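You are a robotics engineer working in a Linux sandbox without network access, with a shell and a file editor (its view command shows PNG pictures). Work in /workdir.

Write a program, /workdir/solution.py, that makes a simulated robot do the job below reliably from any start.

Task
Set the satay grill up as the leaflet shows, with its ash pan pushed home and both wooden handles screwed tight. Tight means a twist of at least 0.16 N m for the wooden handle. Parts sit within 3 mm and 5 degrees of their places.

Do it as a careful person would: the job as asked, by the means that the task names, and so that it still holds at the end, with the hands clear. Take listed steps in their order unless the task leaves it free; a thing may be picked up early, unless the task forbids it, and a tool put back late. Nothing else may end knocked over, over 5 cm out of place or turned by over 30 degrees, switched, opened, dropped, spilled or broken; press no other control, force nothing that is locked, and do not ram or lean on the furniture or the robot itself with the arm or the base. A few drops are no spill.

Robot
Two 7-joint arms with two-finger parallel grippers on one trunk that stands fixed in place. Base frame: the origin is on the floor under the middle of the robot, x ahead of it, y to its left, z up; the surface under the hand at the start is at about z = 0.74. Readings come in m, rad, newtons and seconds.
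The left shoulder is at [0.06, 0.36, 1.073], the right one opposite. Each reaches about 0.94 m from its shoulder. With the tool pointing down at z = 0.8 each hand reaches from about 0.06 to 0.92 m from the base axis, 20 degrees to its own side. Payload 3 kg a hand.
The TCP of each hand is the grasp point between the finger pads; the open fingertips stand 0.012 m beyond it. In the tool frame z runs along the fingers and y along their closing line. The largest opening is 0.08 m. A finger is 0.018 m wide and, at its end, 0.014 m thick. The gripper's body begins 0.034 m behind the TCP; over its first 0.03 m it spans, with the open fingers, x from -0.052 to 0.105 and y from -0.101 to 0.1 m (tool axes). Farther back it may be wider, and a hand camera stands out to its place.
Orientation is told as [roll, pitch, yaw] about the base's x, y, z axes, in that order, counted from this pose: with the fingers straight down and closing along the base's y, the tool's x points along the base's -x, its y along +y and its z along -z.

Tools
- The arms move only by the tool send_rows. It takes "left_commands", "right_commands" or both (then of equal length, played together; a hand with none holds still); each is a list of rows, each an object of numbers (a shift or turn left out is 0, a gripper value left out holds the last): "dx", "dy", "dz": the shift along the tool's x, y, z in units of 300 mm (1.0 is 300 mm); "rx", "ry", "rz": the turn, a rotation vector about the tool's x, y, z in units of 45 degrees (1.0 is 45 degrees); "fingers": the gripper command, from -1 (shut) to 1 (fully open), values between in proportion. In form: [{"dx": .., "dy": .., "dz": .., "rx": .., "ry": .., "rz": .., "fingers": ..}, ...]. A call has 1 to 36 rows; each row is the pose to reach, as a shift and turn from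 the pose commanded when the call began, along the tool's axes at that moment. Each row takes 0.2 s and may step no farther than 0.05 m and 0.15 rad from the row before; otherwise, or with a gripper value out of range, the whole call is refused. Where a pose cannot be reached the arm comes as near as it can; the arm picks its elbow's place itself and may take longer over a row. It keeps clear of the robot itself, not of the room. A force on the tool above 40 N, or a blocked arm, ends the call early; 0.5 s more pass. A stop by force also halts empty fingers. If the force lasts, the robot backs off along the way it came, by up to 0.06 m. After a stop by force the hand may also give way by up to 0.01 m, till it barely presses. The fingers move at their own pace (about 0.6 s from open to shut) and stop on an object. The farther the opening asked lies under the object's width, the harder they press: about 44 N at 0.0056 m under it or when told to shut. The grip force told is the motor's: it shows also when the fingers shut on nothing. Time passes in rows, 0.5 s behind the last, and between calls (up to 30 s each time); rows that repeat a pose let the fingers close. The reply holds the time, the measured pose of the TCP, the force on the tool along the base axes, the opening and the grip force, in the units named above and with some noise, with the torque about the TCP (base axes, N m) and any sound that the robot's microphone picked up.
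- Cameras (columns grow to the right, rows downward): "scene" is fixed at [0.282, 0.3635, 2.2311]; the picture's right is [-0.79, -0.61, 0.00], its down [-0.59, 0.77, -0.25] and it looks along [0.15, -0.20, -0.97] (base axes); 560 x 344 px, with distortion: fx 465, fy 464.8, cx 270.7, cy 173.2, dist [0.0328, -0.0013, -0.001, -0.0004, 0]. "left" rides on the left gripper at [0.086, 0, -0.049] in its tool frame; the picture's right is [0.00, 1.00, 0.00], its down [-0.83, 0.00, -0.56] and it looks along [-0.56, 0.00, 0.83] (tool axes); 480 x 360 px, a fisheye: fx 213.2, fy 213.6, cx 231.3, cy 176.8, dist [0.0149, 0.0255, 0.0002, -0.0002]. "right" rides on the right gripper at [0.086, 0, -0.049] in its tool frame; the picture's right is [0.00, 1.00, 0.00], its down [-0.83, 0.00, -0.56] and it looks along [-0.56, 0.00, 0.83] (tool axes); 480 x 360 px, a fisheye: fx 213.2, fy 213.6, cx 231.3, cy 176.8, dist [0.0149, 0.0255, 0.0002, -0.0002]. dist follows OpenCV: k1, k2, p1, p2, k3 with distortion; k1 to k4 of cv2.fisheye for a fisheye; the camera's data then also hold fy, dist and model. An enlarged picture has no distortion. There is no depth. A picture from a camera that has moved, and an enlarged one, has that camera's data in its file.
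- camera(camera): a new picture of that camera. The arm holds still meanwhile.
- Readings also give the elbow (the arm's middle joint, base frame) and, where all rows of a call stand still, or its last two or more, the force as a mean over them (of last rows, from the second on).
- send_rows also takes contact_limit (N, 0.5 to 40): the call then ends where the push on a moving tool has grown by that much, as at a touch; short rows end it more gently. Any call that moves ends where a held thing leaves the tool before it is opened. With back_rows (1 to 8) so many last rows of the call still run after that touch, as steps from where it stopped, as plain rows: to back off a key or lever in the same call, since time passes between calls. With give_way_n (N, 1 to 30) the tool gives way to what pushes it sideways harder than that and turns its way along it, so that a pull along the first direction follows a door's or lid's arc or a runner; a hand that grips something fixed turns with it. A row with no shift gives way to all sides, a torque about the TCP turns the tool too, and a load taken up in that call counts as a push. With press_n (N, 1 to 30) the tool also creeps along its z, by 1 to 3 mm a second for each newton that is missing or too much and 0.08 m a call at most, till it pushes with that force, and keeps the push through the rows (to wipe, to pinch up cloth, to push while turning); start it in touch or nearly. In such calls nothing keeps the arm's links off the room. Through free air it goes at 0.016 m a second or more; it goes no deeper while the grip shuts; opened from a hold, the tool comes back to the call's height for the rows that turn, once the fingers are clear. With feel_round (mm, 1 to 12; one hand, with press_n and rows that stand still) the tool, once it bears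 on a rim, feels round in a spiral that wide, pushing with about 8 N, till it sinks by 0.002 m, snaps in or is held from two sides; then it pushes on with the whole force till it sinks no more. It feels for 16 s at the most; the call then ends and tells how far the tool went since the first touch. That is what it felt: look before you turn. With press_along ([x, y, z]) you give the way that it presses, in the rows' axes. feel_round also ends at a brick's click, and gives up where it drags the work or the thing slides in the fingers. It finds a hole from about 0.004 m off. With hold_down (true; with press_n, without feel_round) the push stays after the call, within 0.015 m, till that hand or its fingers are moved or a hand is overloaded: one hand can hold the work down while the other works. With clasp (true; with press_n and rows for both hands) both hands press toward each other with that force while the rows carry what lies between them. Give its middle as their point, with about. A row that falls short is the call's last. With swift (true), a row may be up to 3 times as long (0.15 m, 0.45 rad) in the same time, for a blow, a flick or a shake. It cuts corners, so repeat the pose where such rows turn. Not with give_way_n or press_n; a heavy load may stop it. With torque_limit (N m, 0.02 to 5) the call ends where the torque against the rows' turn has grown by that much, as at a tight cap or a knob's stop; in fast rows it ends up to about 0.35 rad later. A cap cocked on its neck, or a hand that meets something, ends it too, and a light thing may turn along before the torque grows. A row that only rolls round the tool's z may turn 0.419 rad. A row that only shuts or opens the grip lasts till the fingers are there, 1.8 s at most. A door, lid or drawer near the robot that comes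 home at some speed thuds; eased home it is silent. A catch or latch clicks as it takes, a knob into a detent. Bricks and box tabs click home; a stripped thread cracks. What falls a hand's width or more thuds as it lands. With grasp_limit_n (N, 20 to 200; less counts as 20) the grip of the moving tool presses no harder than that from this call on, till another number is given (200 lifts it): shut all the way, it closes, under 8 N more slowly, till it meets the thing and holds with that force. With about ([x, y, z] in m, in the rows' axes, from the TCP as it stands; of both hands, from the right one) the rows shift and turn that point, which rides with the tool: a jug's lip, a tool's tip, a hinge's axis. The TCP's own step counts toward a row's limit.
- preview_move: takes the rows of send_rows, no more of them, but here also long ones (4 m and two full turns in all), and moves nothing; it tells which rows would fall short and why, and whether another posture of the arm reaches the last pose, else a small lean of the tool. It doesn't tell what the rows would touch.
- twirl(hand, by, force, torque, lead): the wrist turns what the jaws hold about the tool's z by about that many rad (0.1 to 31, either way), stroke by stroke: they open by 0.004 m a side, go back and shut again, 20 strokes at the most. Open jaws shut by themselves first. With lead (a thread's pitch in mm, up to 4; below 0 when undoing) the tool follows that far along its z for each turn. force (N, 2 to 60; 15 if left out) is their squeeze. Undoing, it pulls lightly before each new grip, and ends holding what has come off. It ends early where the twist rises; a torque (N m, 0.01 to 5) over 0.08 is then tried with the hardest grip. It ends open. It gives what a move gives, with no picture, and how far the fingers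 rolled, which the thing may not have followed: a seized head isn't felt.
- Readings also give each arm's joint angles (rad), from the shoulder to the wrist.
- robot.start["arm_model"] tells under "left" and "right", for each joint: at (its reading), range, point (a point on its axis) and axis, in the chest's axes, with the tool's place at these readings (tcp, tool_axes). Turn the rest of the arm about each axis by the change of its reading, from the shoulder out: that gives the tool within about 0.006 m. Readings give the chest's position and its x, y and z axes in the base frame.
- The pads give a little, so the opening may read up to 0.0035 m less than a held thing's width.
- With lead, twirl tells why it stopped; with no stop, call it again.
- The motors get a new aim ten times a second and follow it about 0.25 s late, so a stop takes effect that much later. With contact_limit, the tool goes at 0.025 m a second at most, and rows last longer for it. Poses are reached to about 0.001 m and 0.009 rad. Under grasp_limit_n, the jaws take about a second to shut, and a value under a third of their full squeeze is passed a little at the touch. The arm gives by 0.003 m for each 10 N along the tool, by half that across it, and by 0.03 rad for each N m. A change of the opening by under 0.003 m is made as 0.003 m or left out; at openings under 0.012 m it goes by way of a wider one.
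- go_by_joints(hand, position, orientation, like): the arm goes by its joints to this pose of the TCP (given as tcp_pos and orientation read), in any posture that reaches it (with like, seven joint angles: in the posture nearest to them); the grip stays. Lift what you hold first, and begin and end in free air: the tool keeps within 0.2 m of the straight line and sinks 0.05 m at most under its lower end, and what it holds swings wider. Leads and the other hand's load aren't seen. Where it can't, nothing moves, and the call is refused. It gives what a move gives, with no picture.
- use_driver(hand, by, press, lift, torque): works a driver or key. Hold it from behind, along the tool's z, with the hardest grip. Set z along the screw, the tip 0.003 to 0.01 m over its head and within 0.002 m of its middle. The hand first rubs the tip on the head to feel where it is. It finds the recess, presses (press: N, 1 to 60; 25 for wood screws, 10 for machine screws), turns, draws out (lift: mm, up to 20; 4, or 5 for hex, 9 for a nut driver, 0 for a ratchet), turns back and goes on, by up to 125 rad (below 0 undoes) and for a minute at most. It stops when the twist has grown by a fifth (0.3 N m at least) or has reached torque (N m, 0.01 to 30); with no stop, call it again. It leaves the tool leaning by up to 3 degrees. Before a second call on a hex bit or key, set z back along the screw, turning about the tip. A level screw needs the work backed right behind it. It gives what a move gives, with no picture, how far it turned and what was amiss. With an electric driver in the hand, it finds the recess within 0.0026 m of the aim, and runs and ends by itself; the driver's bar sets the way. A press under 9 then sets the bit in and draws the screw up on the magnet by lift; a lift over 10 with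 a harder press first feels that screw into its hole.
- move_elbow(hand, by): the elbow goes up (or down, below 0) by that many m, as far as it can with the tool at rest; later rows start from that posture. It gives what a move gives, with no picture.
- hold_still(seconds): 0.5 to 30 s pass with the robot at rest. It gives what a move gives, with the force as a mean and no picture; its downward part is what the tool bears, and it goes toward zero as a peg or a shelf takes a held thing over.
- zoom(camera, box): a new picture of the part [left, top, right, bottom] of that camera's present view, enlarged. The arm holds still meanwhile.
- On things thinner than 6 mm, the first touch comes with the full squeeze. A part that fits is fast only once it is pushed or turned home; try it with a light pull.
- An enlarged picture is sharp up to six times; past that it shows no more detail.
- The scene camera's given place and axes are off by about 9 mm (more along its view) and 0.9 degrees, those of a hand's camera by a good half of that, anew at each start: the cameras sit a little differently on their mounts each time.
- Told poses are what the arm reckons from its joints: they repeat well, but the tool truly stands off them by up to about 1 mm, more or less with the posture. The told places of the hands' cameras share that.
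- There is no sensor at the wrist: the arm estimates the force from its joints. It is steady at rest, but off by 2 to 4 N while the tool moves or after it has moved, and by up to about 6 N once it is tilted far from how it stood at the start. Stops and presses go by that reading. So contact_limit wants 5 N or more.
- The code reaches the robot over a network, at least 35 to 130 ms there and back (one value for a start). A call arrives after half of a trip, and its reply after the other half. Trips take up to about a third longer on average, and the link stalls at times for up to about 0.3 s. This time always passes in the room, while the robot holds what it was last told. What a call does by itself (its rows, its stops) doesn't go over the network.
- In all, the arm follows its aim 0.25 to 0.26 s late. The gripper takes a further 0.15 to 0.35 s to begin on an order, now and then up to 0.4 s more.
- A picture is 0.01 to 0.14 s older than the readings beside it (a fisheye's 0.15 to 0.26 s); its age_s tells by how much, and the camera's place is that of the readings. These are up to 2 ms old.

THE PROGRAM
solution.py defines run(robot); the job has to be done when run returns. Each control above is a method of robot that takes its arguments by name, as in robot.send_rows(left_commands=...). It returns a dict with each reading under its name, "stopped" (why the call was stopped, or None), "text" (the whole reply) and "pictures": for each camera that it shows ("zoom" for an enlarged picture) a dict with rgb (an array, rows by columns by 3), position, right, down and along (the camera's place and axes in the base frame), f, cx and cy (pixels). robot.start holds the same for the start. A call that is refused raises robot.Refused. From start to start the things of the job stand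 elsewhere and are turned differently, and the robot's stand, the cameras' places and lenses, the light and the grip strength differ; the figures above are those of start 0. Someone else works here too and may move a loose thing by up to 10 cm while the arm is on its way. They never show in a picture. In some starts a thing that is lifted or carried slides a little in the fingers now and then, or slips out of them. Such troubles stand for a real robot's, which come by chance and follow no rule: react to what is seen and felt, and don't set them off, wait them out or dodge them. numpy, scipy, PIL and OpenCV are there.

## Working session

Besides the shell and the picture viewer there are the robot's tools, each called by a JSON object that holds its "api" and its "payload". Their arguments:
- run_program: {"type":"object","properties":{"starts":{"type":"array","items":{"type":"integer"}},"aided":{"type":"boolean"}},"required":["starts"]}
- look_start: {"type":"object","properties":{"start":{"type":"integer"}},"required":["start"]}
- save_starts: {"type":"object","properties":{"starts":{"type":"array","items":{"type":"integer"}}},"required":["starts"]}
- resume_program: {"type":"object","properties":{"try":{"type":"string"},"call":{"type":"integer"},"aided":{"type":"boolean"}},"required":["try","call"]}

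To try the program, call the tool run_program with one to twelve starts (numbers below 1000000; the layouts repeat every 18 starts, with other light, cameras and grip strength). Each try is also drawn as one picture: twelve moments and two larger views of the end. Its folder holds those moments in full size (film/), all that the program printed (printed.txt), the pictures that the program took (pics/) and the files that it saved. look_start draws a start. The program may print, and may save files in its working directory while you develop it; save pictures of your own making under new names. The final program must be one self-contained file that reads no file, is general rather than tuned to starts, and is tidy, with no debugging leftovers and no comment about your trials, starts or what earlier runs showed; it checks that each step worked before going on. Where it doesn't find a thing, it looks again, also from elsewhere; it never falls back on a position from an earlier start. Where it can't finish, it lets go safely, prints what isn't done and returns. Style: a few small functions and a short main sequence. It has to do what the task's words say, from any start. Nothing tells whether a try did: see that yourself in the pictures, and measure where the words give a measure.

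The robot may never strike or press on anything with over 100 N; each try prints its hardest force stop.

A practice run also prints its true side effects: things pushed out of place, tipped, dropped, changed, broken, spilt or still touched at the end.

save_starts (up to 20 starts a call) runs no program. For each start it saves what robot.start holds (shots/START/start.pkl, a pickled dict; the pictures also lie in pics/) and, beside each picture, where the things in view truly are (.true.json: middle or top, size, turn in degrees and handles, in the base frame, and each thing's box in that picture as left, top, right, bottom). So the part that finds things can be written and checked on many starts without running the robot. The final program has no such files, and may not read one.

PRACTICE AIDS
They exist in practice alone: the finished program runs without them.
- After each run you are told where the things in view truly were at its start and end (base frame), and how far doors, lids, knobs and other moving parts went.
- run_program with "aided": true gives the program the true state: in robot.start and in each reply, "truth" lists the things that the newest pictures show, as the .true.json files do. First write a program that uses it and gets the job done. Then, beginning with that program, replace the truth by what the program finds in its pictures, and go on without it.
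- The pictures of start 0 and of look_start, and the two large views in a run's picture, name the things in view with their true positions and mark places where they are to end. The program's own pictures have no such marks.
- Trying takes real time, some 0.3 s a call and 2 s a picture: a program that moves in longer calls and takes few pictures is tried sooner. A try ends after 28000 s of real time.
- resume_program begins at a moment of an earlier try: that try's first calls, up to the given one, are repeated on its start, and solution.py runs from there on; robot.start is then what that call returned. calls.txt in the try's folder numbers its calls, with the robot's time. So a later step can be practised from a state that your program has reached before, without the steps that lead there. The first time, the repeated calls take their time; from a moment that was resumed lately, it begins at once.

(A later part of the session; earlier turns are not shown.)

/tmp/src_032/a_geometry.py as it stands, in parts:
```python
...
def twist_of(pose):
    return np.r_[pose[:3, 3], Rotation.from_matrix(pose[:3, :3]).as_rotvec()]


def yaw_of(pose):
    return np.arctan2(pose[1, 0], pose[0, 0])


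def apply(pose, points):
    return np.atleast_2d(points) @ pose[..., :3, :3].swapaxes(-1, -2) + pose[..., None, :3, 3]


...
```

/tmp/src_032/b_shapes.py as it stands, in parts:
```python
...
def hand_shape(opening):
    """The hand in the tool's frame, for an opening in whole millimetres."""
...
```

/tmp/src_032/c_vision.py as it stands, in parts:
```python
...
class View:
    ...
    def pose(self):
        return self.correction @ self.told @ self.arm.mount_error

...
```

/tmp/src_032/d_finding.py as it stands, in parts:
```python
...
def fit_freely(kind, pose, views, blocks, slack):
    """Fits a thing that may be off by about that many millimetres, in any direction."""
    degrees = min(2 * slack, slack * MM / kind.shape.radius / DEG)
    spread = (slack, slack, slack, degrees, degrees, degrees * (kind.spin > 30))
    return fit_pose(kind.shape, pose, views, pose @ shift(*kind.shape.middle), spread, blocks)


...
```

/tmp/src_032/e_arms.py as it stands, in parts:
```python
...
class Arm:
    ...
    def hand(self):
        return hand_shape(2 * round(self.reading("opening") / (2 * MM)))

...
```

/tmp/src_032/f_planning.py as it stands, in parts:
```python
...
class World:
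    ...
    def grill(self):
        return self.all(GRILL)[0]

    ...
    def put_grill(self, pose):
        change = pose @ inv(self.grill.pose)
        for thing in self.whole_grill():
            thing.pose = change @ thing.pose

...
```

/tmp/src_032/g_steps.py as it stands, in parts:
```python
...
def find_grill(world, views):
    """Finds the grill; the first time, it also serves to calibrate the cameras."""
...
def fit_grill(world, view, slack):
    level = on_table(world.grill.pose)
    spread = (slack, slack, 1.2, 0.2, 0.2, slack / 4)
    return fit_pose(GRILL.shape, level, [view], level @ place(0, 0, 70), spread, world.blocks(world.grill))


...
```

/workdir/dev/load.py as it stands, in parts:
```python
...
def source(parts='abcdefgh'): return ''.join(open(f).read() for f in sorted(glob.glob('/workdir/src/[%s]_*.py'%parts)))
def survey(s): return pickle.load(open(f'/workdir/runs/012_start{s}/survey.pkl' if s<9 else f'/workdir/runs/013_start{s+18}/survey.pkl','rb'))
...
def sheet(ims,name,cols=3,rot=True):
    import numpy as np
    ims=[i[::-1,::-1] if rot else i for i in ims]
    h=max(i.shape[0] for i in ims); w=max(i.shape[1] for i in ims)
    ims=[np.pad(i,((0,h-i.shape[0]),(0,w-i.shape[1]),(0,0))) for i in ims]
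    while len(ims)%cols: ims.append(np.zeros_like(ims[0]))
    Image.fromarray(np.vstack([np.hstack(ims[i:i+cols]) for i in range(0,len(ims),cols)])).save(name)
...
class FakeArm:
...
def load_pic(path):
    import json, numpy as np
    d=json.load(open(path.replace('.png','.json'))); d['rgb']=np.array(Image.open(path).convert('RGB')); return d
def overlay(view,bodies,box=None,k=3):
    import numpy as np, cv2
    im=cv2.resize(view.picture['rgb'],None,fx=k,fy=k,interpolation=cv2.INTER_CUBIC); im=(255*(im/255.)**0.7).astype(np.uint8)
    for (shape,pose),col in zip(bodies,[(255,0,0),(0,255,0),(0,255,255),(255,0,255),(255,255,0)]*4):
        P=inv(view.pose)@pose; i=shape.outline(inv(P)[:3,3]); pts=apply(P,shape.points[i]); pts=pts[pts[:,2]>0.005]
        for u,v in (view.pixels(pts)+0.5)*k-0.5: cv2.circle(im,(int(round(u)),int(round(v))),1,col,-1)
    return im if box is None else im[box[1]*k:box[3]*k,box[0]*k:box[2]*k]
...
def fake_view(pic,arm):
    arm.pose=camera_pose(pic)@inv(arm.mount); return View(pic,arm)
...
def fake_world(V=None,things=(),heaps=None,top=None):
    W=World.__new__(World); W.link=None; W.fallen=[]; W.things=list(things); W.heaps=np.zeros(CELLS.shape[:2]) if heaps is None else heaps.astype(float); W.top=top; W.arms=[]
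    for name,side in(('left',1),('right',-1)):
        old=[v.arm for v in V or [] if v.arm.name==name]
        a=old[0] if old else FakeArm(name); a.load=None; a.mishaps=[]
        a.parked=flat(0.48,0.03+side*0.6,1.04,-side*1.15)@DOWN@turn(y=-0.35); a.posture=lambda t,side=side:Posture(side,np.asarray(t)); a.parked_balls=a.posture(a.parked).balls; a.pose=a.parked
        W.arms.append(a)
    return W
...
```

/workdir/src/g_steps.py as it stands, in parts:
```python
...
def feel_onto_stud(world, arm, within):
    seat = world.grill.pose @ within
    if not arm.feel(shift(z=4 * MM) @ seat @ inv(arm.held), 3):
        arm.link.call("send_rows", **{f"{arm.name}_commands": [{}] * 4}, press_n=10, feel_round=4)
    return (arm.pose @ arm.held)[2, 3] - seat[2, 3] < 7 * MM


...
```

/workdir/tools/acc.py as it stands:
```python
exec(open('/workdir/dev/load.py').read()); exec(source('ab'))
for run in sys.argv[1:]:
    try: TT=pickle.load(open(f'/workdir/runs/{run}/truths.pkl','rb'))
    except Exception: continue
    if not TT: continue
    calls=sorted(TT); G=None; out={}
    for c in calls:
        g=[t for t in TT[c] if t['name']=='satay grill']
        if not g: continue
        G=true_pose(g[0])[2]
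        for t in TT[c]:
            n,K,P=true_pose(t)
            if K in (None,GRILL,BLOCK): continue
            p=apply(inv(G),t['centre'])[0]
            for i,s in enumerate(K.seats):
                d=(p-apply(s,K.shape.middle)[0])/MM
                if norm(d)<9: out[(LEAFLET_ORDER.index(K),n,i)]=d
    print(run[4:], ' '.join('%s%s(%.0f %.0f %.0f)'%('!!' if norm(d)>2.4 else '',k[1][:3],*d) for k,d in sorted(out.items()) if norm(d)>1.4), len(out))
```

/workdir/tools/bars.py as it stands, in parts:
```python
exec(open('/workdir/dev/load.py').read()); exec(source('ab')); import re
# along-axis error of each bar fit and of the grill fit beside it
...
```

{"api": "resume_program", "payload": {"try": "032_start1004", "call": 122, "aided": true}}

```text
start 1004: the program ran to its end; ended at 473 s after 11 calls; force stops 0; side effects: none; picture: runs/036_start1004/film.png
truly, at the start (base frame, m): satay grill middle [0.678, 0.027, 0.798], turned -92.0 degrees; ash pan middle [0.482, -0.016, 0.752], turned -104.0 degrees; fire grate middle [0.596, 0.32, 0.757], turned 0.0 degrees; charcoal log middle [0.419, 0.185, 0.757], turned -89.0 degrees; skewer bar middle [0.579, -0.271, 0.749], turned 4.0 degrees; charcoal log middle [0.413, 0.359, 0.757], turned 82.0 degrees; skewer bar middle [0.596, -0.341, 0.749], turned 3.0 degrees; wind shield middle [0.68, 0.453, 0.788], turned -4.0 degrees; basting pot middle [0.498, -0.205, 0.764], turned 0.0 degrees; basting pot lid middle [0.536, -0.406, 0.755], turned -103.0 degrees; wooden handle middle [0.437, -0.432, 0.756], turned 147.0 degrees; wooden handle middle [0.675, -0.482, 0.756], turned -128.0 degrees
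truly, at the end (base frame, m): satay grill middle [0.679, 0.029, 0.798], turned -93.0 degrees; ash pan middle [0.482, -0.016, 0.752], turned -104.0 degrees; fire grate middle [0.596, 0.32, 0.757], turned 0.0 degrees; charcoal log middle [0.419, 0.185, 0.757], turned -89.0 degrees; skewer bar middle [0.579, -0.271, 0.749], turned 4.0 degrees; charcoal log middle [0.413, 0.359, 0.757], turned 82.0 degrees; skewer bar middle [0.596, -0.341, 0.749], turned 3.0 degrees; wind shield middle [0.68, 0.453, 0.788], turned -4.0 degrees; basting pot middle [0.498, -0.205, 0.764], turned 0.0 degrees; basting pot lid middle [0.536, -0.406, 0.755], turned -103.0 degrees; wooden handle middle [0.7, -0.169, 0.847], turned 179.0 degrees; wooden handle middle [0.717, 0.224, 0.847], turned 88.0 degrees; slotted block middle [0.68, 0.453, 0.753], turned -94.0 degrees; grill leaflet middle [0.918, 0.004, 0.873], turned -86.0 degrees; marinade basin middle [0.92, 0.47, 0.781], turned -90.0 degrees
409.1 [0.713, 0.222, 0.8599] [-0.011, -0.003, 2.218] [-0.401, 0.777, 0.712, 1.712, -0.641, 0.895, -3.48] [-0.4, 0.5, -0.3] 0.0486 None ['fingers rolled: 17.628', 'strokes: 7'] [([0.713, 0.223, 0.847], 160.0)]
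410.8 [0.713, 0.222, 0.8599] [-0.011, -0.003, 2.218] [-0.401, 0.777, 0.712, 1.712, -0.641, 0.895, -3.48] [-0.4, 0.6, -0.2] 0.0486 None [] [([0.713, 0.223, 0.847], 160.0)]
411.9 [0.713, 0.222, 0.8599] [-0.011, -0.003, 2.218] [-0.401, 0.777, 0.712, 1.712, -0.641, 0.895, -3.48] [-0.5, 0.5, -0.2] 0.0486 None [] [([0.713, 0.223, 0.847], 160.0)]
443.1 [0.7163, 0.2237, 0.861] [0.0, 0.007, 3.06] [-0.298, 0.724, 0.578, 1.712, -0.503, 0.852, -2.723] [0.1, 0.5, -1.0] 0.0486 the twist at the wrist rose to the torque asked for ['fingers rolled: 2.269', 'strokes: 4'] [([0.717, 0.224, 0.847], 93.0)]
455.3 [0.716, 0.2239, 0.8612] [-0.004, 0.007, 2.897] [-0.319, 0.731, 0.604, 1.714, -0.531, 0.857, -2.868] [0.5, 0.1, 0.2] 0.0483 the twist at the wrist rose to the torque asked for ['fingers rolled: 0.035', 'strokes: 2'] [([0.717, 0.224, 0.847], 88.0)]
473.3 [0.7158, 0.2242, 0.8617] [-0.002, 0.007, 2.871] [-0.325, 0.731, 0.611, 1.716, -0.532, 0.859, -2.892] [0.3, -0.1, -2.2] 0.0479 the twist at the wrist rose to the torque asked for ['fingers rolled: 0.035', 'strokes: 2'] [([0.717, 0.224, 0.847], 88.0)]
```

```bash
cd /workdir; cat > solution.py <<'E'
import time, random
def show(r, robot):
    T = robot.camera(camera='left').get('truth') or []
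    print(r['t'], r['left_tcp_pos'], r['left_contact_force'], r['left_ft_torque'], r.get('stopped'), [l for l in r['text'].split('\n') if l.startswith(('fingers', 'strokes'))], [(t['centre'], t['yaw']) for t in T if t['name'] == 'wooden handle' and t['centre'][1] > 0])
def run(robot):
    show(robot.twirl(hand='left', by=25, lead=1.25, torque=0.3, force=35), robot)
    for k in range(3):
        show(robot.twirl(hand='left', by=-1.5 - 0.6 * k, torque=1.0, force=50), robot)
        show(robot.twirl(hand='left', by=25, lead=1.25, torque=0.3, force=35), robot)
E
```

```text
(no output)
```

{"api": "resume_program", "payload": {"try": "032_start1004", "call": 122, "aided": true}}

```text
start 1004: the program ran to its end; ended at 530 s after 14 calls; force stops 0; side effects: none; picture: runs/037_start1004/film.png
truly, at the start (base frame, m): satay grill middle [0.678, 0.027, 0.798], turned -92.0 degrees; ash pan middle [0.482, -0.016, 0.752], turned -104.0 degrees; fire grate middle [0.596, 0.32, 0.757], turned 0.0 degrees; charcoal log middle [0.419, 0.185, 0.757], turned -89.0 degrees; skewer bar middle [0.579, -0.271, 0.749], turned 4.0 degrees; charcoal log middle [0.413, 0.359, 0.757], turned 82.0 degrees; skewer bar middle [0.596, -0.341, 0.749], turned 3.0 degrees; wind shield middle [0.68, 0.453, 0.788], turned -4.0 degrees; basting pot middle [0.498, -0.205, 0.764], turned 0.0 degrees; basting pot lid middle [0.536, -0.406, 0.755], turned -103.0 degrees; wooden handle middle [0.437, -0.432, 0.756], turned 147.0 degrees; wooden handle middle [0.675, -0.482, 0.756], turned -128.0 degrees
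truly, at the end (base frame, m): satay grill middle [0.678, 0.028, 0.798], turned -92.0 degrees; ash pan middle [0.482, -0.016, 0.752], turned -104.0 degrees; fire grate middle [0.596, 0.32, 0.757], turned 0.0 degrees; charcoal log middle [0.419, 0.185, 0.757], turned -89.0 degrees; skewer bar middle [0.579, -0.271, 0.749], turned 4.0 degrees; charcoal log middle [0.413, 0.359, 0.757], turned 82.0 degrees; skewer bar middle [0.596, -0.341, 0.749], turned 3.0 degrees; wind shield middle [0.68, 0.453, 0.788], turned -4.0 degrees; basting pot middle [0.498, -0.205, 0.764], turned 0.0 degrees; basting pot lid middle [0.536, -0.406, 0.755], turned -103.0 degrees; wooden handle middle [0.7, -0.17, 0.847], turned 179.0 degrees; wooden handle middle [0.714, 0.224, 0.847], turned 89.0 degrees; slotted block middle [0.68, 0.453, 0.753], turned -94.0 degrees; grill leaflet middle [0.918, 0.004, 0.873], turned -86.0 degrees; marinade basin middle [0.92, 0.47, 0.781], turned -90.0 degrees
445.4 [0.7139, 0.2281, 0.8616] [-0.7, 0.5, -0.7] [0.09, -0.05, 0.06] the twist at the wrist rose to the torque asked for ['fingers rolled: 3.508', 'strokes: 4'] [([0.715, 0.224, 0.847], 88.0)]
452.7 [0.7102, 0.2241, 0.862] [-0.1, 0.5, -0.6] [-0.09, -0.09, -0.02] None ['fingers rolled: -1.501', 'strokes: 2'] [([0.715, 0.224, 0.847], 171.0)]
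469.9 [0.7144, 0.2239, 0.8622] [-0.3, -0.3, 0.0] [-0.02, 0.03, 0.09] the twist at the wrist rose to the torque asked for ['fingers rolled: 2.374', 'strokes: 3'] [([0.714, 0.224, 0.847], 88.0)]
477.8 [0.7142, 0.2232, 0.8625] [0.8, 0.2, 0.0] [-0.09, -0.09, 0.09] None ['fingers rolled: -2.094', 'strokes: 2'] [([0.714, 0.224, 0.847], -154.0)]
495.0 [0.7146, 0.2231, 0.8619] [0.5, 0.9, 0.1] [-0.06, 0.11, 0.31] the twist at the wrist rose to the torque asked for ['fingers rolled: 2.147', 'strokes: 3'] [([0.714, 0.224, 0.847], 88.0)]
512.7 [0.7145, 0.2233, 0.8624] [1.0, 0.3, -0.5] [0.12, 0.13, 0.07] None ['fingers rolled: -2.705', 'strokes: 3'] [([0.714, 0.224, 0.847], -119.0)]
530.2 [0.7136, 0.2237, 0.8623] [0.2, 0.5, 0.2] [-0.18, -0.02, 0.13] the twist at the wrist rose to the torque asked for ['fingers rolled: 2.775', 'strokes: 3'] [([0.714, 0.224, 0.847], 89.0)]
```

View /workdir/runs/032_start1006/film.png

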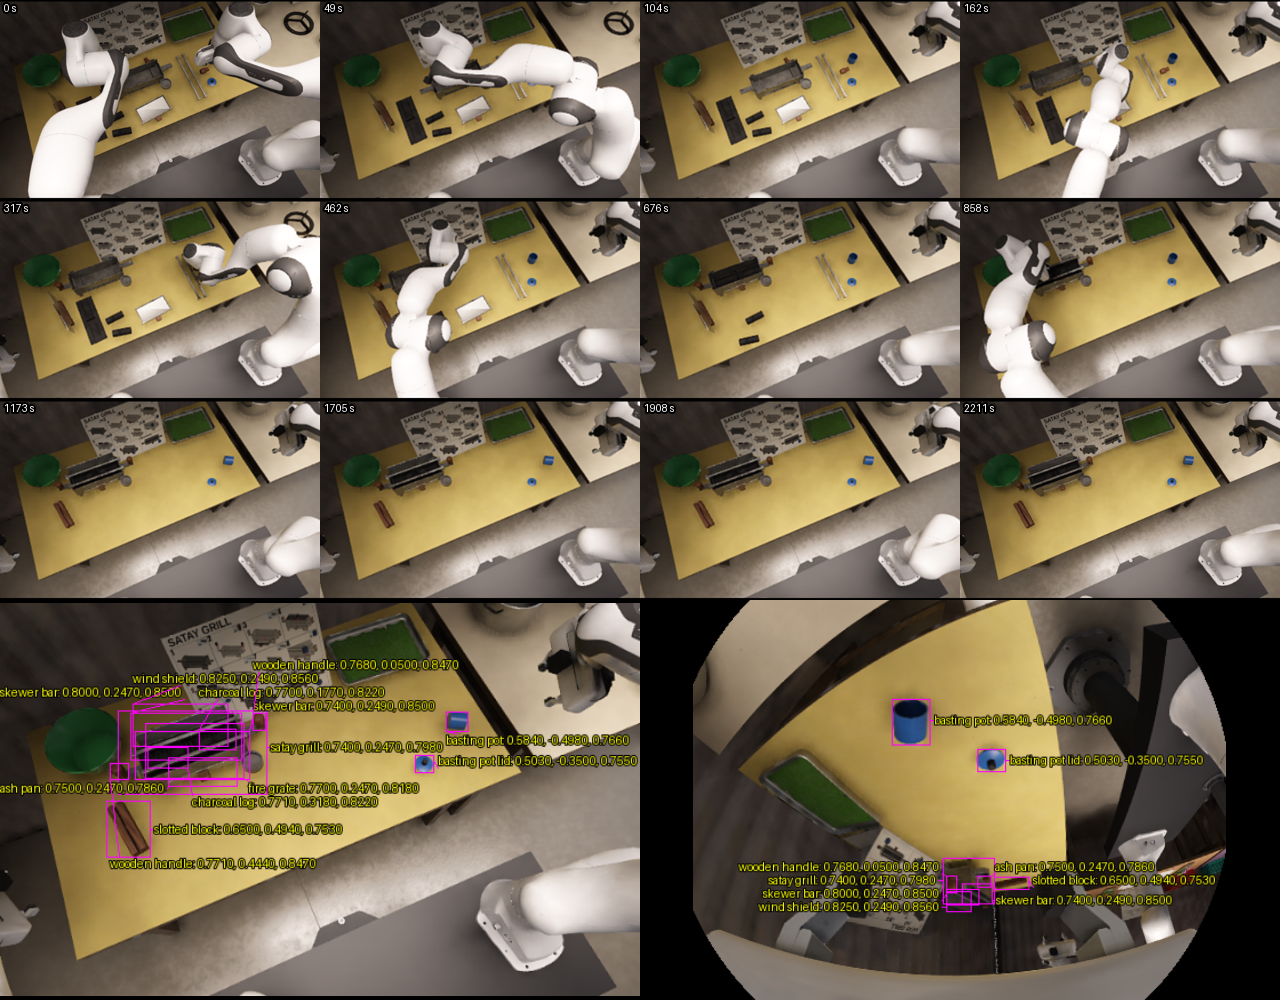

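```bash
cd /workdir; cp dev/final_032.py solution.py; cat > tools/ends.py <<'E'
"""Offsets of the parts in the grill's frame. Input lines (mm): start grill_x y yaw | pan | grate | log | bar | log | bar | shield | pot | lid | handle | handle"""
import sys, numpy as np
NAMES='pan grate log bar log bar shield pot lid handle handle'.split()
SEATS=dict(pan=[(0,-19.4)],grate=[(0,0)],log=[(71,0),(-71,0)],bar=[(0,30),(0,-30)],shield=[(0,55)],pot=[(138,-88)],lid=[(138,-88)],handle=[(197,0),(-197,0)])
for line in sys.stdin:
    if not line.strip(): continue
    v=[float(x) for x in line.split()]; g=np.array(v[1:3]); P=np.array(v[4:]).reshape(-1,2)
    d=P[-1]-P[-2]; yaw=np.radians(v[3]); d*=np.sign(d@[np.cos(yaw),np.sin(yaw)]); X=d/np.linalg.norm(d); Y=np.array([-X[1],X[0]])
    o=((P[-1]+P[-2])+(g+29.5*Y))/3; out=[]; worst=0
    for n,p in zip(NAMES,P):
        q=np.array([(p-o)@X,(p-o)@Y]); e=min((q-s for s in SEATS[n]),key=np.linalg.norm); worst=max(worst,np.linalg.norm(e))
        if np.linalg.norm(e)>1.4: out.append('%s(%.1f %.1f)'%(n,*e))
    print(int(v[0]),'worst %.1f'%worst,*out)
E
python tools/ends.py <<'E'
1000 681 91 -80  690 93 710 95 698 165 739 101 723 26 681 89 764 104 648 -56 648 -55 675 290 744 -98
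1001 720 111 -84 729 113 748 114 741 184 778 118 756 44 719 111 803 119 676 -32 676 -32 728 310 769 -82
1002 676 174 -90 686 174 705 174 706 245 735 173 705 104 675 175 760 173 617 37 617 37 704 -23 707 371
1003 710 112 -96 720 112 738 109 747 179 710 113 732 39 769 105 793 104 637 -18 637 -18 718 -87 760 305
1005 713 100 -88 723 101 742 101 745 30 712 99 741 173 773 102 797 102 659 -39 659 -40 748 -96 737 298
1007 516 172 -90 525 173 545 172 545 243 575 173 545 101 515 172 600 173 456 34 456 34 546 368 543 -26
1008 606 160 -100 616 158 635 154 648 225 665 151 624 86 606 161 689 145 525 34 525 35 669 349 601 -39
1009 672 57 -92 681 54 702 55 699 -14 731 56 704 126 672 58 755 52 609 -79 609 -79 707 253 696 -141
1010 725 140 -90 735 140 754 140 755 211 724 140 755 70 784 140 809 140 667 2 667 3 754 337 755 -57
1011 681 30 -80 691 31 709 36 698 105 740 40 722 -34 680 31 764 44 647 -116 647 -116 676 229 743 -159
E
```

```text
1000 worst 2.0 bar(1.9 0.5) shield(1.7 -0.1)
1001 worst 1.1
1002 worst 1.1
1003 worst 1.2
1005 worst 1.2
1007 worst 2.2 pan(-1.6 -0.4) bar(-2.0 0.2) shield(-2.2 0.2)
1008 worst 1.6 log(-1.2 1.1)
1009 worst 2.9 pan(2.6 -1.0) shield(2.6 -1.4)
1010 worst 1.2
1011 worst 1.2
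```

View /workdir/runs/032_start1001/film.png

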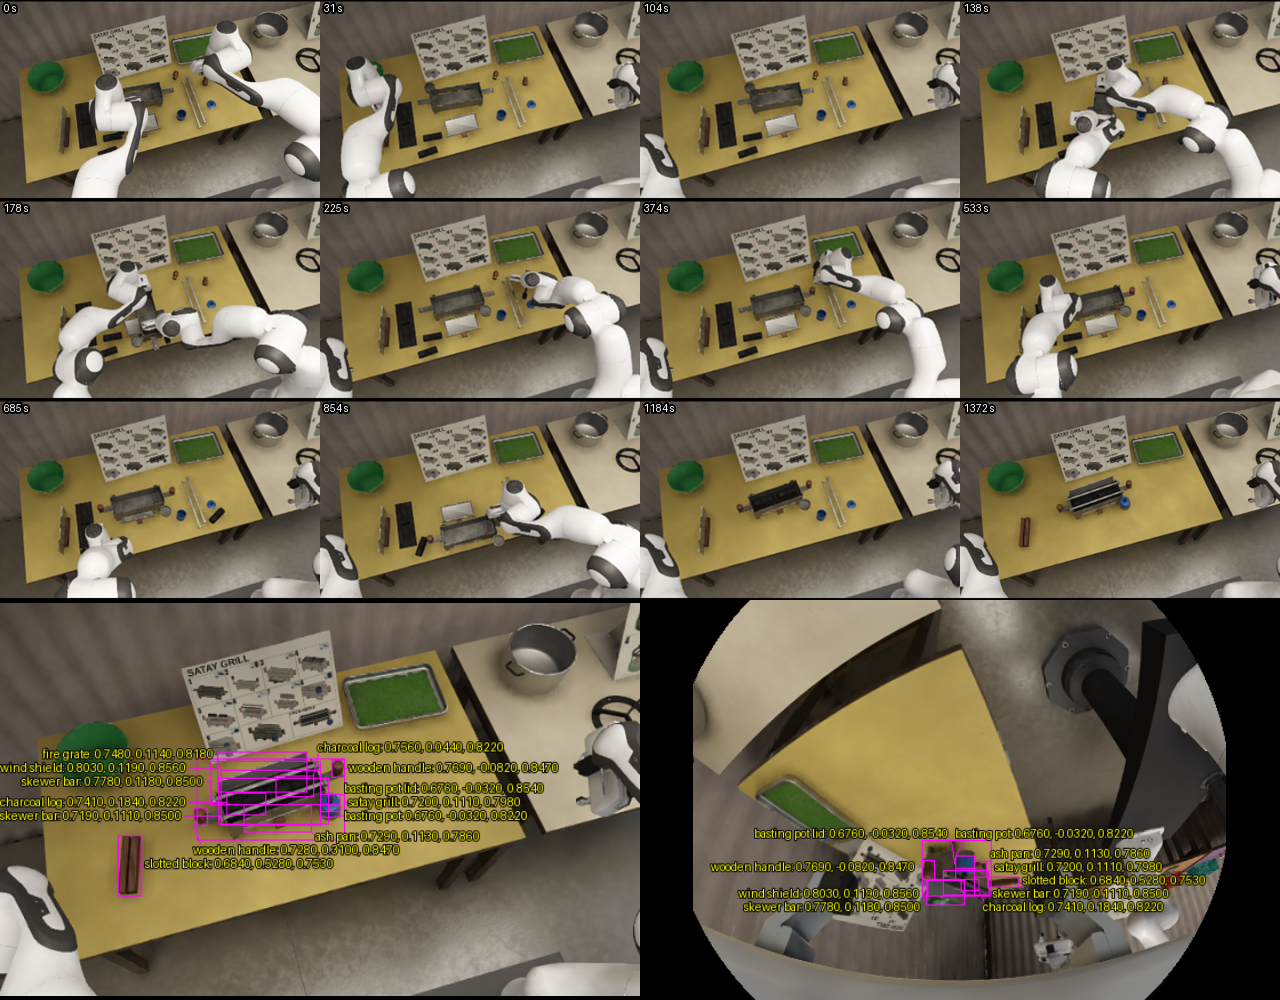

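```bash
cd /workdir; python tools/acc.py $(ls runs | grep -E "^0(2[0-9]|30)_") 2>&1 | awk 'NF>2' | cut -c1-170 | tail -50
```

```text
start75 gra(-1 -1 0) 8
start76 pan(-1 -1 0) log(-1 -1 0) 5
start81 !!han(-0 2 1) han(0 -2 1) pan(-1 -0 0) log(0 -2 0) 5
start84 han(0 -2 1) bar(2 -0 -0) !!bar(3 0 -0) 8
start86 !!han(-0 -2 1) log(1 -2 0) bar(-2 -0 0) pot(-1 -1 1) 10
start87 gra(-1 2 0) log(0 2 0) 7
start88 bar(-2 1 -0) 10
start89 bar(-1 -1 0) 10
start57 shi(1 -1 -0) 1
start63 shi(-2 -1 -0) 1
start216 han(1 -1 1) pan(-0 -2 0) gra(0 -2 0) !!log(1 -4 0) !!log(-1 -3 0) !!bar(4 -1 -0) shi(-2 -1 -0) 11
start218 !!bar(3 -0 -0) !!shi(2 -1 -0) 11
start221 han(0 -1 1) han(0 2 1) gra(1 -1 0) 11
start223 han(-1 1 1) han(-1 -1 1) gra(-2 0 0) log(-2 1 0) shi(-1 -1 -0) pot(-1 1 1) 11
start224 shi(2 -1 -0) 11
start227 han(-0 -1 1) 11
start228 han(-1 1 1) han(-1 -2 1) gra(-0 -2 0) log(-1 2 0) log(-2 0 0) shi(-1 0 -0) pot(0 2 1) lid(0 2 1) 11
start233 han(0 -1 1) pan(1 -1 0) bar(2 -0 -0) 11
```

```bash
cd /workdir; for r in runs/030_start2*; do echo "== $r"; awk '/PICK ash pan/{f=1} /INSTALL fire/{f=0} f' $r/log.txt | grep -E "fit (own|side|refit_load|check_seated) " | tail -6 | cut -c1-150 | sed 's/^\[[0-9]* [0-9]*s\] *fit//'; done | head -50
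```

```text
== runs/030_start216
 side grill q 0.81 chg [-2.6, -1.7, 0.5, -0.1, -0.0, -0.2] err [-1.8, 2.2, 0.6] tilt 0/0.1 yaw -90.0/-90.0
 own grill q 0.84 chg [2.6, 1.6, 0.3, 0.0, -0.1, 0.2] err [-0.3, -0.5, 0.3] tilt 0/0.1 yaw -90.0/-89.9
 refit_load ash pan q 0.93 chg [0.2, -0.0, -0.2, -0.1, -0.5, 0.1] err [1.1, -0.6, -0.0] tilt 0/0.8 yaw -90.0/-89.8
 side grill q 0.79 chg [-2.0, -2.0, 0.9, -0.2, 0.0, 0.0] err [-2.3, 1.3, 1.0] tilt 0/0.2 yaw -90.0/-89.8
 own grill q 0.84 chg [2.3, 2.3, 0.4, -0.1, -0.1, 0.0] err [-0.2, -0.9, 0.5] tilt 0/0.1 yaw -90.0/-89.8
 check_seated ash pan q 0.86 chg [-1.1, -0.1, -0.0, -0.3, 0.1, 0.0] err [0.8, -0.8, 0.2] tilt 0/0.4 yaw -90.0/-89.8
== runs/030_start217
 side grill q 0.76 chg [-0.5, 1.7, 2.1, 0.1, -0.1, 0.0] err [2.2, -0.9, 2.0] tilt 0/0.2 yaw -100.0/-100.1
 own grill q 0.82 chg [-0.1, -2.6, 0.3, -0.0, -0.1, 0.0] err [-0.3, -0.5, 0.3] tilt 0/0.1 yaw -100.0/-100.1
 refit_load ash pan q 0.90 chg [0.5, -0.2, -0.5, 0.1, 0.2, -0.0] err [0.3, 0.7, 0.5] tilt 0/0.3 yaw -100.0/-100.2
 side grill q 0.81 chg [0.3, 2.7, 1.9, 0.1, -0.1, 0.0] err [2.3, -1.3, 1.8] tilt 0/0.1 yaw -100.0/-100.1
 own grill q 0.87 chg [-1.1, -2.6, 0.9, 0.1, -0.1, -0.3] err [0.1, 0.3, 0.8] tilt 0/0.1 yaw -100.0/-100.4
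 check_seated ash pan q 0.89 chg [0.9, -0.2, -0.1, -0.5, -0.4, -0.0] err [0.7, 0.5, 0.5] tilt 0/0.7 yaw -100.0/-100.5
== runs/030_start218
 side grill q 0.85 chg [0.2, -2.4, 0.5, -0.1, 0.0, -0.0] err [-2.7, -0.6, 0.5] tilt 0/0.1 yaw -90.0/-89.9
 own grill q 0.79 chg [0.2, 2.4, 1.1, 0.1, 0.0, -0.0] err [-0.4, -0.8, 1.1] tilt 0/0.1 yaw -90.0/-90.0
 refit_load ash pan q 0.96 chg [-0.1, -0.1, 0.2, -0.1, -1.0, 0.2] err [0.8, -0.3, 0.8] tilt 0/0.5 yaw -90.0/-89.9
 side grill q 0.87 chg [-0.5, -2.1, 0.2, -0.1, 0.0, 0.1] err [-2.4, -0.2, 0.2] tilt 0/0.1 yaw -90.0/-89.9
 own grill q 0.87 chg [0.6, 1.8, 1.0, -0.1, -0.0, 0.0] err [-0.7, -0.8, 1.1] tilt 0/0.1 yaw -90.0/-89.9
 check_seated ash pan q 0.95 chg [0.6, -0.0, 0.1, -0.6, -0.1, 0.0] err [-0.6, -0.4, 0.9] tilt 0/0.7 yaw -90.0/-89.9
== runs/030_start219
 side grill q 0.87 chg [1.2, 0.7, 1.8, 0.1, -0.0, -0.2] err [0.8, -0.5, 1.8] tilt 0/0.1 yaw -100.0/-100.2
 own grill q 0.99 chg [-0.9, -1.1, 0.1, -0.0, -0.0, -0.0] err [-0.0, 0.6, 0.1] tilt 0/0.0 yaw -100.0/-100.3
 refit_load ash pan q 0.96 chg [-0.0, -0.2, -0.4, 0.0, -0.3, -0.1] err [1.0, 0.3, -0.5] tilt 0/0.5 yaw -100.0/-100.1
 side grill q 0.87 chg [1.2, 1.1, 2.0, 0.1, -0.1, 0.0] err [0.8, -0.8, 2.0] tilt 0/0.2 yaw -100.0/-100.3
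 own grill q 0.84 chg [-1.8, -1.2, 0.1, -0.1, -0.2, 0.1] err [0.1, 1.0, 0.1] tilt 0/0.2 yaw -100.0/-100.2
 check_seated ash pan q 0.93 chg [-0.2, -0.0, 0.1, -0.4, -0.1, 0.0] err [1.1, 1.4, -0.1] tilt 0/0.6 yaw -100.0/-100.2
== runs/030_start221
 side grill q 0.83 chg [0.8, -0.7, 0.4, 0.0, 0.1, 0.1] err [-2.2, -0.2, 0.4] tilt 0/0.1 yaw -90.0/-90.3
 own grill q 0.90 chg [-0.4, 1.0, 0.0, -0.0, -0.0, -0.0] err [-1.2, 0.3, 0.0] tilt 0/0.0 yaw -90.0/-90.3
 refit_load ash pan q 0.92 chg [-0.5, 0.1, 0.2, -0.1, 0.0, -0.1] err [-1.1, 0.5, 0.4] tilt 1/0.0 yaw -90.0/-90.3
 side grill q 0.82 chg [0.5, -0.9, 0.3, 0.0, 0.1, 0.0] err [-2.2, -0.2, 0.3] tilt 0/0.1 yaw -90.0/-90.3
 own grill q 0.89 chg [-0.5, 1.2, 0.3, -0.2, 0.0, -0.1] err [-1.0, 0.5, 0.4] tilt 0/0.2 yaw -90.0/-90.4
 check_seated ash pan q 0.94 chg [0.2, 0.2, -0.0, -0.6, 0.0, 0.3] err [-0.7, 0.2, 0.1] tilt 0/0.9 yaw -90.0/-90.2
== runs/030_start223
 side grill q 0.88 chg [-0.1, 2.8, 2.2, 0.2, -0.0, 0.1] err [2.6, 0.0, 2.1] tilt 0/0.2 yaw -91.0/-90.7
 own grill q 0.93 chg [-0.0, -3.6, 0.3, -0.1, 0.2, -0.2] err [-0.8, 0.1, 0.3] tilt 0/0.2 yaw -91.0/-90.8
 refit_load ash pan q 0.93 chg [-0.3, -0.1, -0.6, 0.1, 0.3, 0.1] err [-0.7, -0.1, 0.3] tilt 0/0.7 yaw -91.0/-90.7
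 side grill q 0.89 chg [0.1, 3.3, 2.3, 0.2, -0.1, 0.1] err [2.5, 0.0, 2.2] tilt 0/0.2 yaw -91.0/-90.7
 own grill q 0.85 chg [-0.6, -3.1, 0.7, -0.2, 0.2, -0.4] err [-0.4, 0.8, 0.8] tilt 0/0.3 yaw -91.0/-91.0
 check_seated ash pan q 0.88 chg [0.2, -0.3, -0.0, -0.4, -0.1, -0.1] err [-0.7, 0.5, 0.5] tilt 0/0.5 yaw -91.0/-91.2
== runs/030_start224
 side grill q 0.90 chg [-2.5, 1.6, 0.6, -0.0, 0.1, 0.1] err [1.8, 0.2, 0.6] tilt 0/0.1 yaw -100.0/-100.1
 own grill q 0.85 chg [2.8, -2.0, -0.3, 0.1, -0.2, 0.0] err [-0.6, -2.2, -0.3] tilt 0/0.2 yaw -100.0/-100.1
 refit_load ash pan q 0.95 chg [0.2, 0.2, 0.2, -0.0, -0.4, 0.1] err [-0.5, -2.6, -0.7] tilt 0/0.4 yaw -100.0/-100.1
 side grill q 0.89 chg [-2.9, 1.9, 0.6, 0.0, 0.1, -0.0] err [1.8, 0.2, 0.6] tilt 0/0.1 yaw -100.0/-100.1
 own grill q 0.84 chg [2.7, -1.8, -0.1, -0.1, -0.0, -0.0] err [-0.5, -2.1, -0.1] tilt 0/0.1 yaw -100.0/-100.1
 check_seated ash pan q 0.98 chg [-0.5, 0.1, 0.2, -0.7, -0.1, 0.0] err [-0.3, -1.4, -0.1] tilt 0/0.8 yaw -100.0/-100.1
== runs/030_start226
```

View /workdir/runs/032_start1009/film.png

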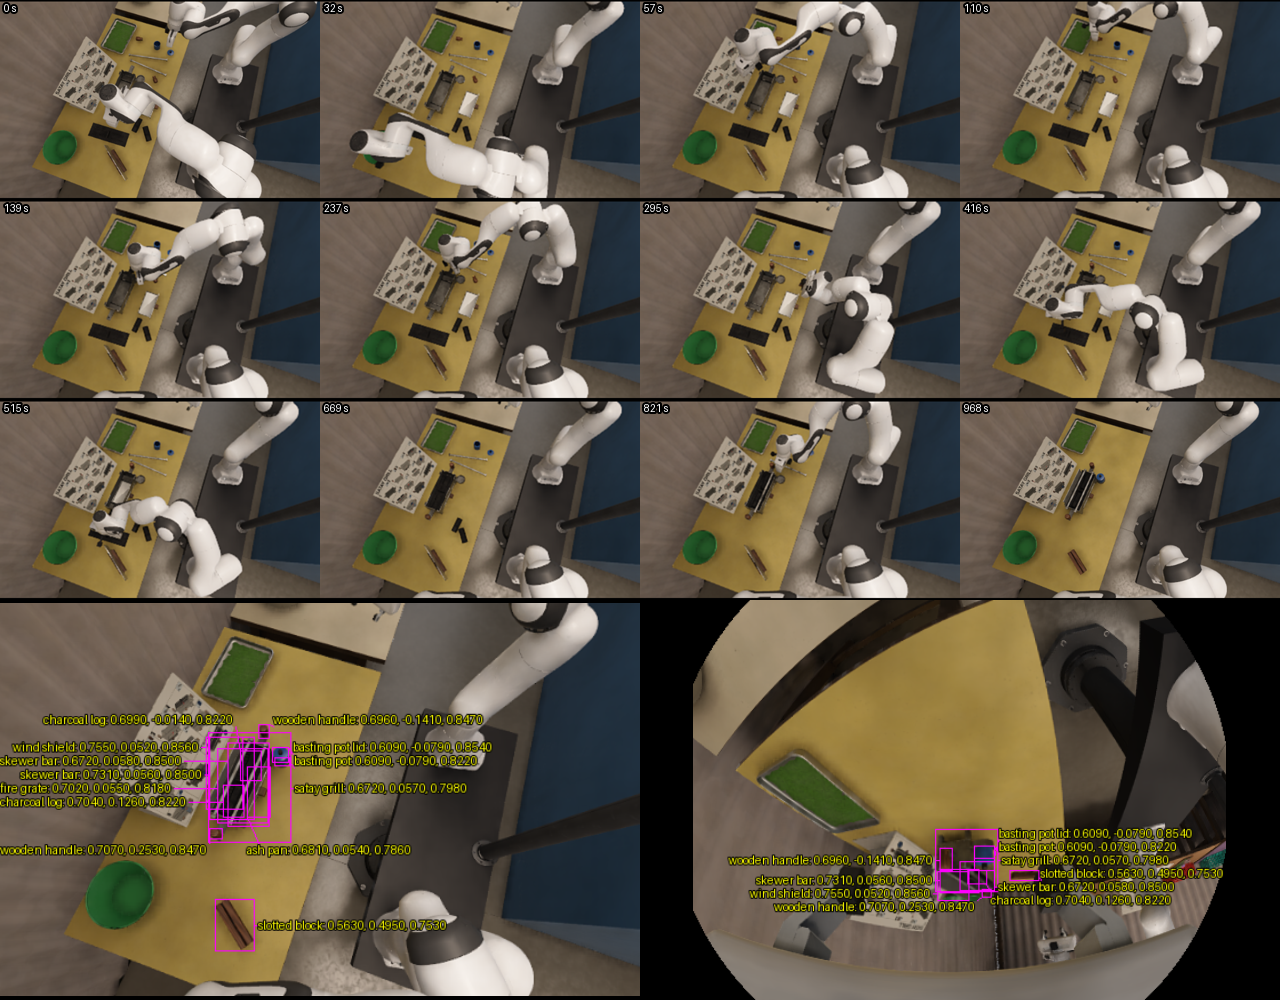

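```bash
cd /workdir; awk '$1>=125 && $1<=260' runs/032_start1009/calls.txt | tr '\n' ';' | sed 's/send_rows/r/g; s/ s / /g; s/camera/c/g'; ls runs/032_start1009/pics | head -5
```

```text
125 338.1 r;126 339.2 r;127 340.2 r;128 415.7 twirl;129 417.6 r;130 417.7 c;131 417.8 zoom;132 423.0 r;133 424.3 r;134 426.0 r;135 432.1 r;136 432.1 c;137 434.2 r;138 435.1 r;139 436.2 r;140 436.2 c;141 438.7 r;142 439.9 r;143 441.6 r;144 441.7 c;145 444.1 r;146 444.2 c;147 444.2 zoom;148 446.1 r;149 446.1 c;150 446.2 zoom;151 448.0 r;152 454.4 r;153 454.4 c;154 454.5 zoom;155 461.4 r;156 461.4 c;157 461.5 zoom;158 463.3 r;159 464.3 r;160 465.2 r;161 471.6 r;162 471.6 c;163 471.7 zoom;164 478.4 r;165 478.4 c;166 478.5 zoom;167 480.0 r;168 480.1 c;169 480.1 zoom;170 482.0 r;171 488.4 r;172 488.4 c;173 488.5 zoom;174 490.8 r;175 492.6 r;176 492.6 c;177 492.8 zoom;178 499.4 r;179 501.0 r;180 502.6 r;181 506.6 r;182 508.2 move_elbow;183 508.3 c;184 510.4 r;185 511.3 r;186 512.3 r;187 512.3 c;188 514.8 r;189 516.0 r;190 517.7 r;191 517.8 c;192 523.6 r;193 523.7 c;194 523.8 zoom;195 525.9 r;196 526.8 r;197 527.8 r;198 527.8 c;199 527.9 zoom;200 530.2 r;201 534.4 r;202 534.4 c;203 534.5 zoom;204 537.5 r;205 539.2 r;206 539.3 c;207 539.4 zoom;208 541.5 r;209 547.6 r;210 549.0 move_elbow;211 549.1 c;212 551.1 r;213 552.0 r;214 552.1 c;215 554.5 r;216 556.1 r;217 557.9 r;218 557.9 c;219 559.4 r;220 560.6 r;221 561.3 r;222 563.5 r;223 564.5 r;224 568.3 r;225 569.8 r;226 574.0 r;227 575.5 move_elbow;228 575.5 c;229 579.0 r;230 579.0 c;231 586.9 r;232 588.9 r;233 591.0 move_elbow;234 591.1 c;235 595.7 r;236 595.7 c;237 600.4 r;238 600.4 c;239 604.3 r;240 604.3 c;241 609.0 r;242 609.0 c;243 612.4 r;244 612.5 c;245 620.5 r;246 622.4 r;247 624.1 move_elbow;248 624.2 c;249 628.8 r;250 628.9 c;251 633.5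 r;252 633.5 c;253 637.4 r;254 637.4 c;255 668.6 r;256 675.5 r;257 675.5 c;258 677.5 r;259 677.6 c;260 680.0 r;000_left.json
000_left.png
000_right.json
000_right.png
000_scene.json
```

```bash
cd /workdir; cat >> dev/load.py <<'E'

class Plain:
    """A run of the final build: its pictures by call, with the cameras calibrated anew from the first survey."""
    def __init__(s,run,grill=None):
        import os
        s.d=d=f'/workdir/runs/{run}'; s.calls=[int(l.split()[0]) for l in open(d+'/calls.txt') if l.split()[-1] in('camera','zoom')]
        s.pics=[p for p in sorted(glob.glob(d+'/pics/*.png')) if not os.path.basename(p).startswith('000')]; assert len(s.pics)==len(s.calls)
        s.arms={n:FakeArm(n) for n in('left','right')}; s.world=fake_world(); s.world.arms=list(s.arms.values())
        for a in s.world.arms: a.load=None
        s.first=[s.view(c) for c in s.calls[:12]]; find_grill(s.world,s.first)
    def view(s,c,opening=80,arm=None):
        p=s.pics[s.calls.index(c)]; a=s.arms[arm or p.split('_')[-1][:-4]]; a.hand=hand_shape(opening); return fake_view(load_pic(p),a)
E
cat > /tmp/y1.py <<'E'
exec(open('/workdir/dev/load.py').read()); exec(source('abcdefg'))
R=Plain('032_start1009'); W=R.world; print([np.round(twist_of(a.mount_error)/MM_AND_DEG,1) for a in W.arms], W.grill.pose[:3,3], yaw_of(W.grill.pose)/DEG)
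seat=PAN.seats[0]; ims=[]
for c in (153,162,172,176):
    own=R.view(c,28); other='left' if own.arm.name=='right' else 'right'; side=R.view(c+1,80,other)
    fs,q=fit_grill(W,side,3); W.put_grill(fs); G,q2=fit_grill(W,own,1.5); W.put_grill(G); side.correction=G@inv(fs)
    out=[]
    for V in ([own,side],[own],[side]):
        p,q3=fit_freely(PAN,G@seat,V,[(GRILL.shape,G),own.hand],2); out.append((np.round((apply(inv(G)@p,PAN.shape.middle)-apply(seat,PAN.shape.middle))[0]/MM,1).tolist(),round(float(q3),2)))
    print(c,own.arm.name,np.round(G[:3,3]/MM,1),round(yaw_of(G)/DEG,2),'side',np.round(fs[:3,3]/MM,1),'q %.2f %.2f'%(q,q2),'tcp in grill',np.round(apply(inv(G),own.hand[1][:3,3])[0]/MM,1),out)
    ims.append(overlay(own,[(GRILL.shape,G),(PAN.shape,G@seat)],None,2))
sheet(ims[::3],'pics/y1.png',2,False)
E
python /tmp/y1.py
```

```text
[array([ 1.6,  0.1,  1.8, -0.3,  0.4,  0.1]), array([ 1.2, -0.5, -5.1, -0.7, -0.4,  1.2])] [0.70247051 0.05659037 0.74      ] -91.31348888519217
153 right [698.6  56.8 740.9] -91.65 side [704.2  54.8 742. ] q 0.73 0.68 tcp in grill [ -0.2 -74.1  52.1] [([0.0, -0.0, -0.4], 0.96), ([-0.1, 0.0, -0.3], 0.96), ([0.3, -0.1, -0.4], 0.98)]
162 right [698.5  56.8 740.9] -91.68 side [703.9  55.  742.1] q 0.74 0.66 tcp in grill [  0.8 -74.1  52. ] [([0.9, 0.0, -0.4], 0.98), ([0.7, 0.0, -0.4], 0.98), ([0.3, 0.1, -0.5], 0.98)]
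172 right [701.4  56.6 740.7] -91.68 side [704.1  55.  742.2] q 0.73 0.57 tcp in grill [  2.3 -76.9  52. ] [([0.8, -2.4, 0.5], 0.83), ([2.0, -2.9, -0.2], 0.98), ([-0.2, 0.3, -0.9], 0.96)]
176 right [698.3  57.  740.7] -91.68 side [704.   55.3 742.6] q 0.73 0.80 tcp in grill [  2.2 -73.9 111.4] [([2.2, -0.0, 0.4], 0.96), ([2.0, -0.1, -0.0], 0.98), ([1.3, -1.0, 0.3], 0.91)]
```

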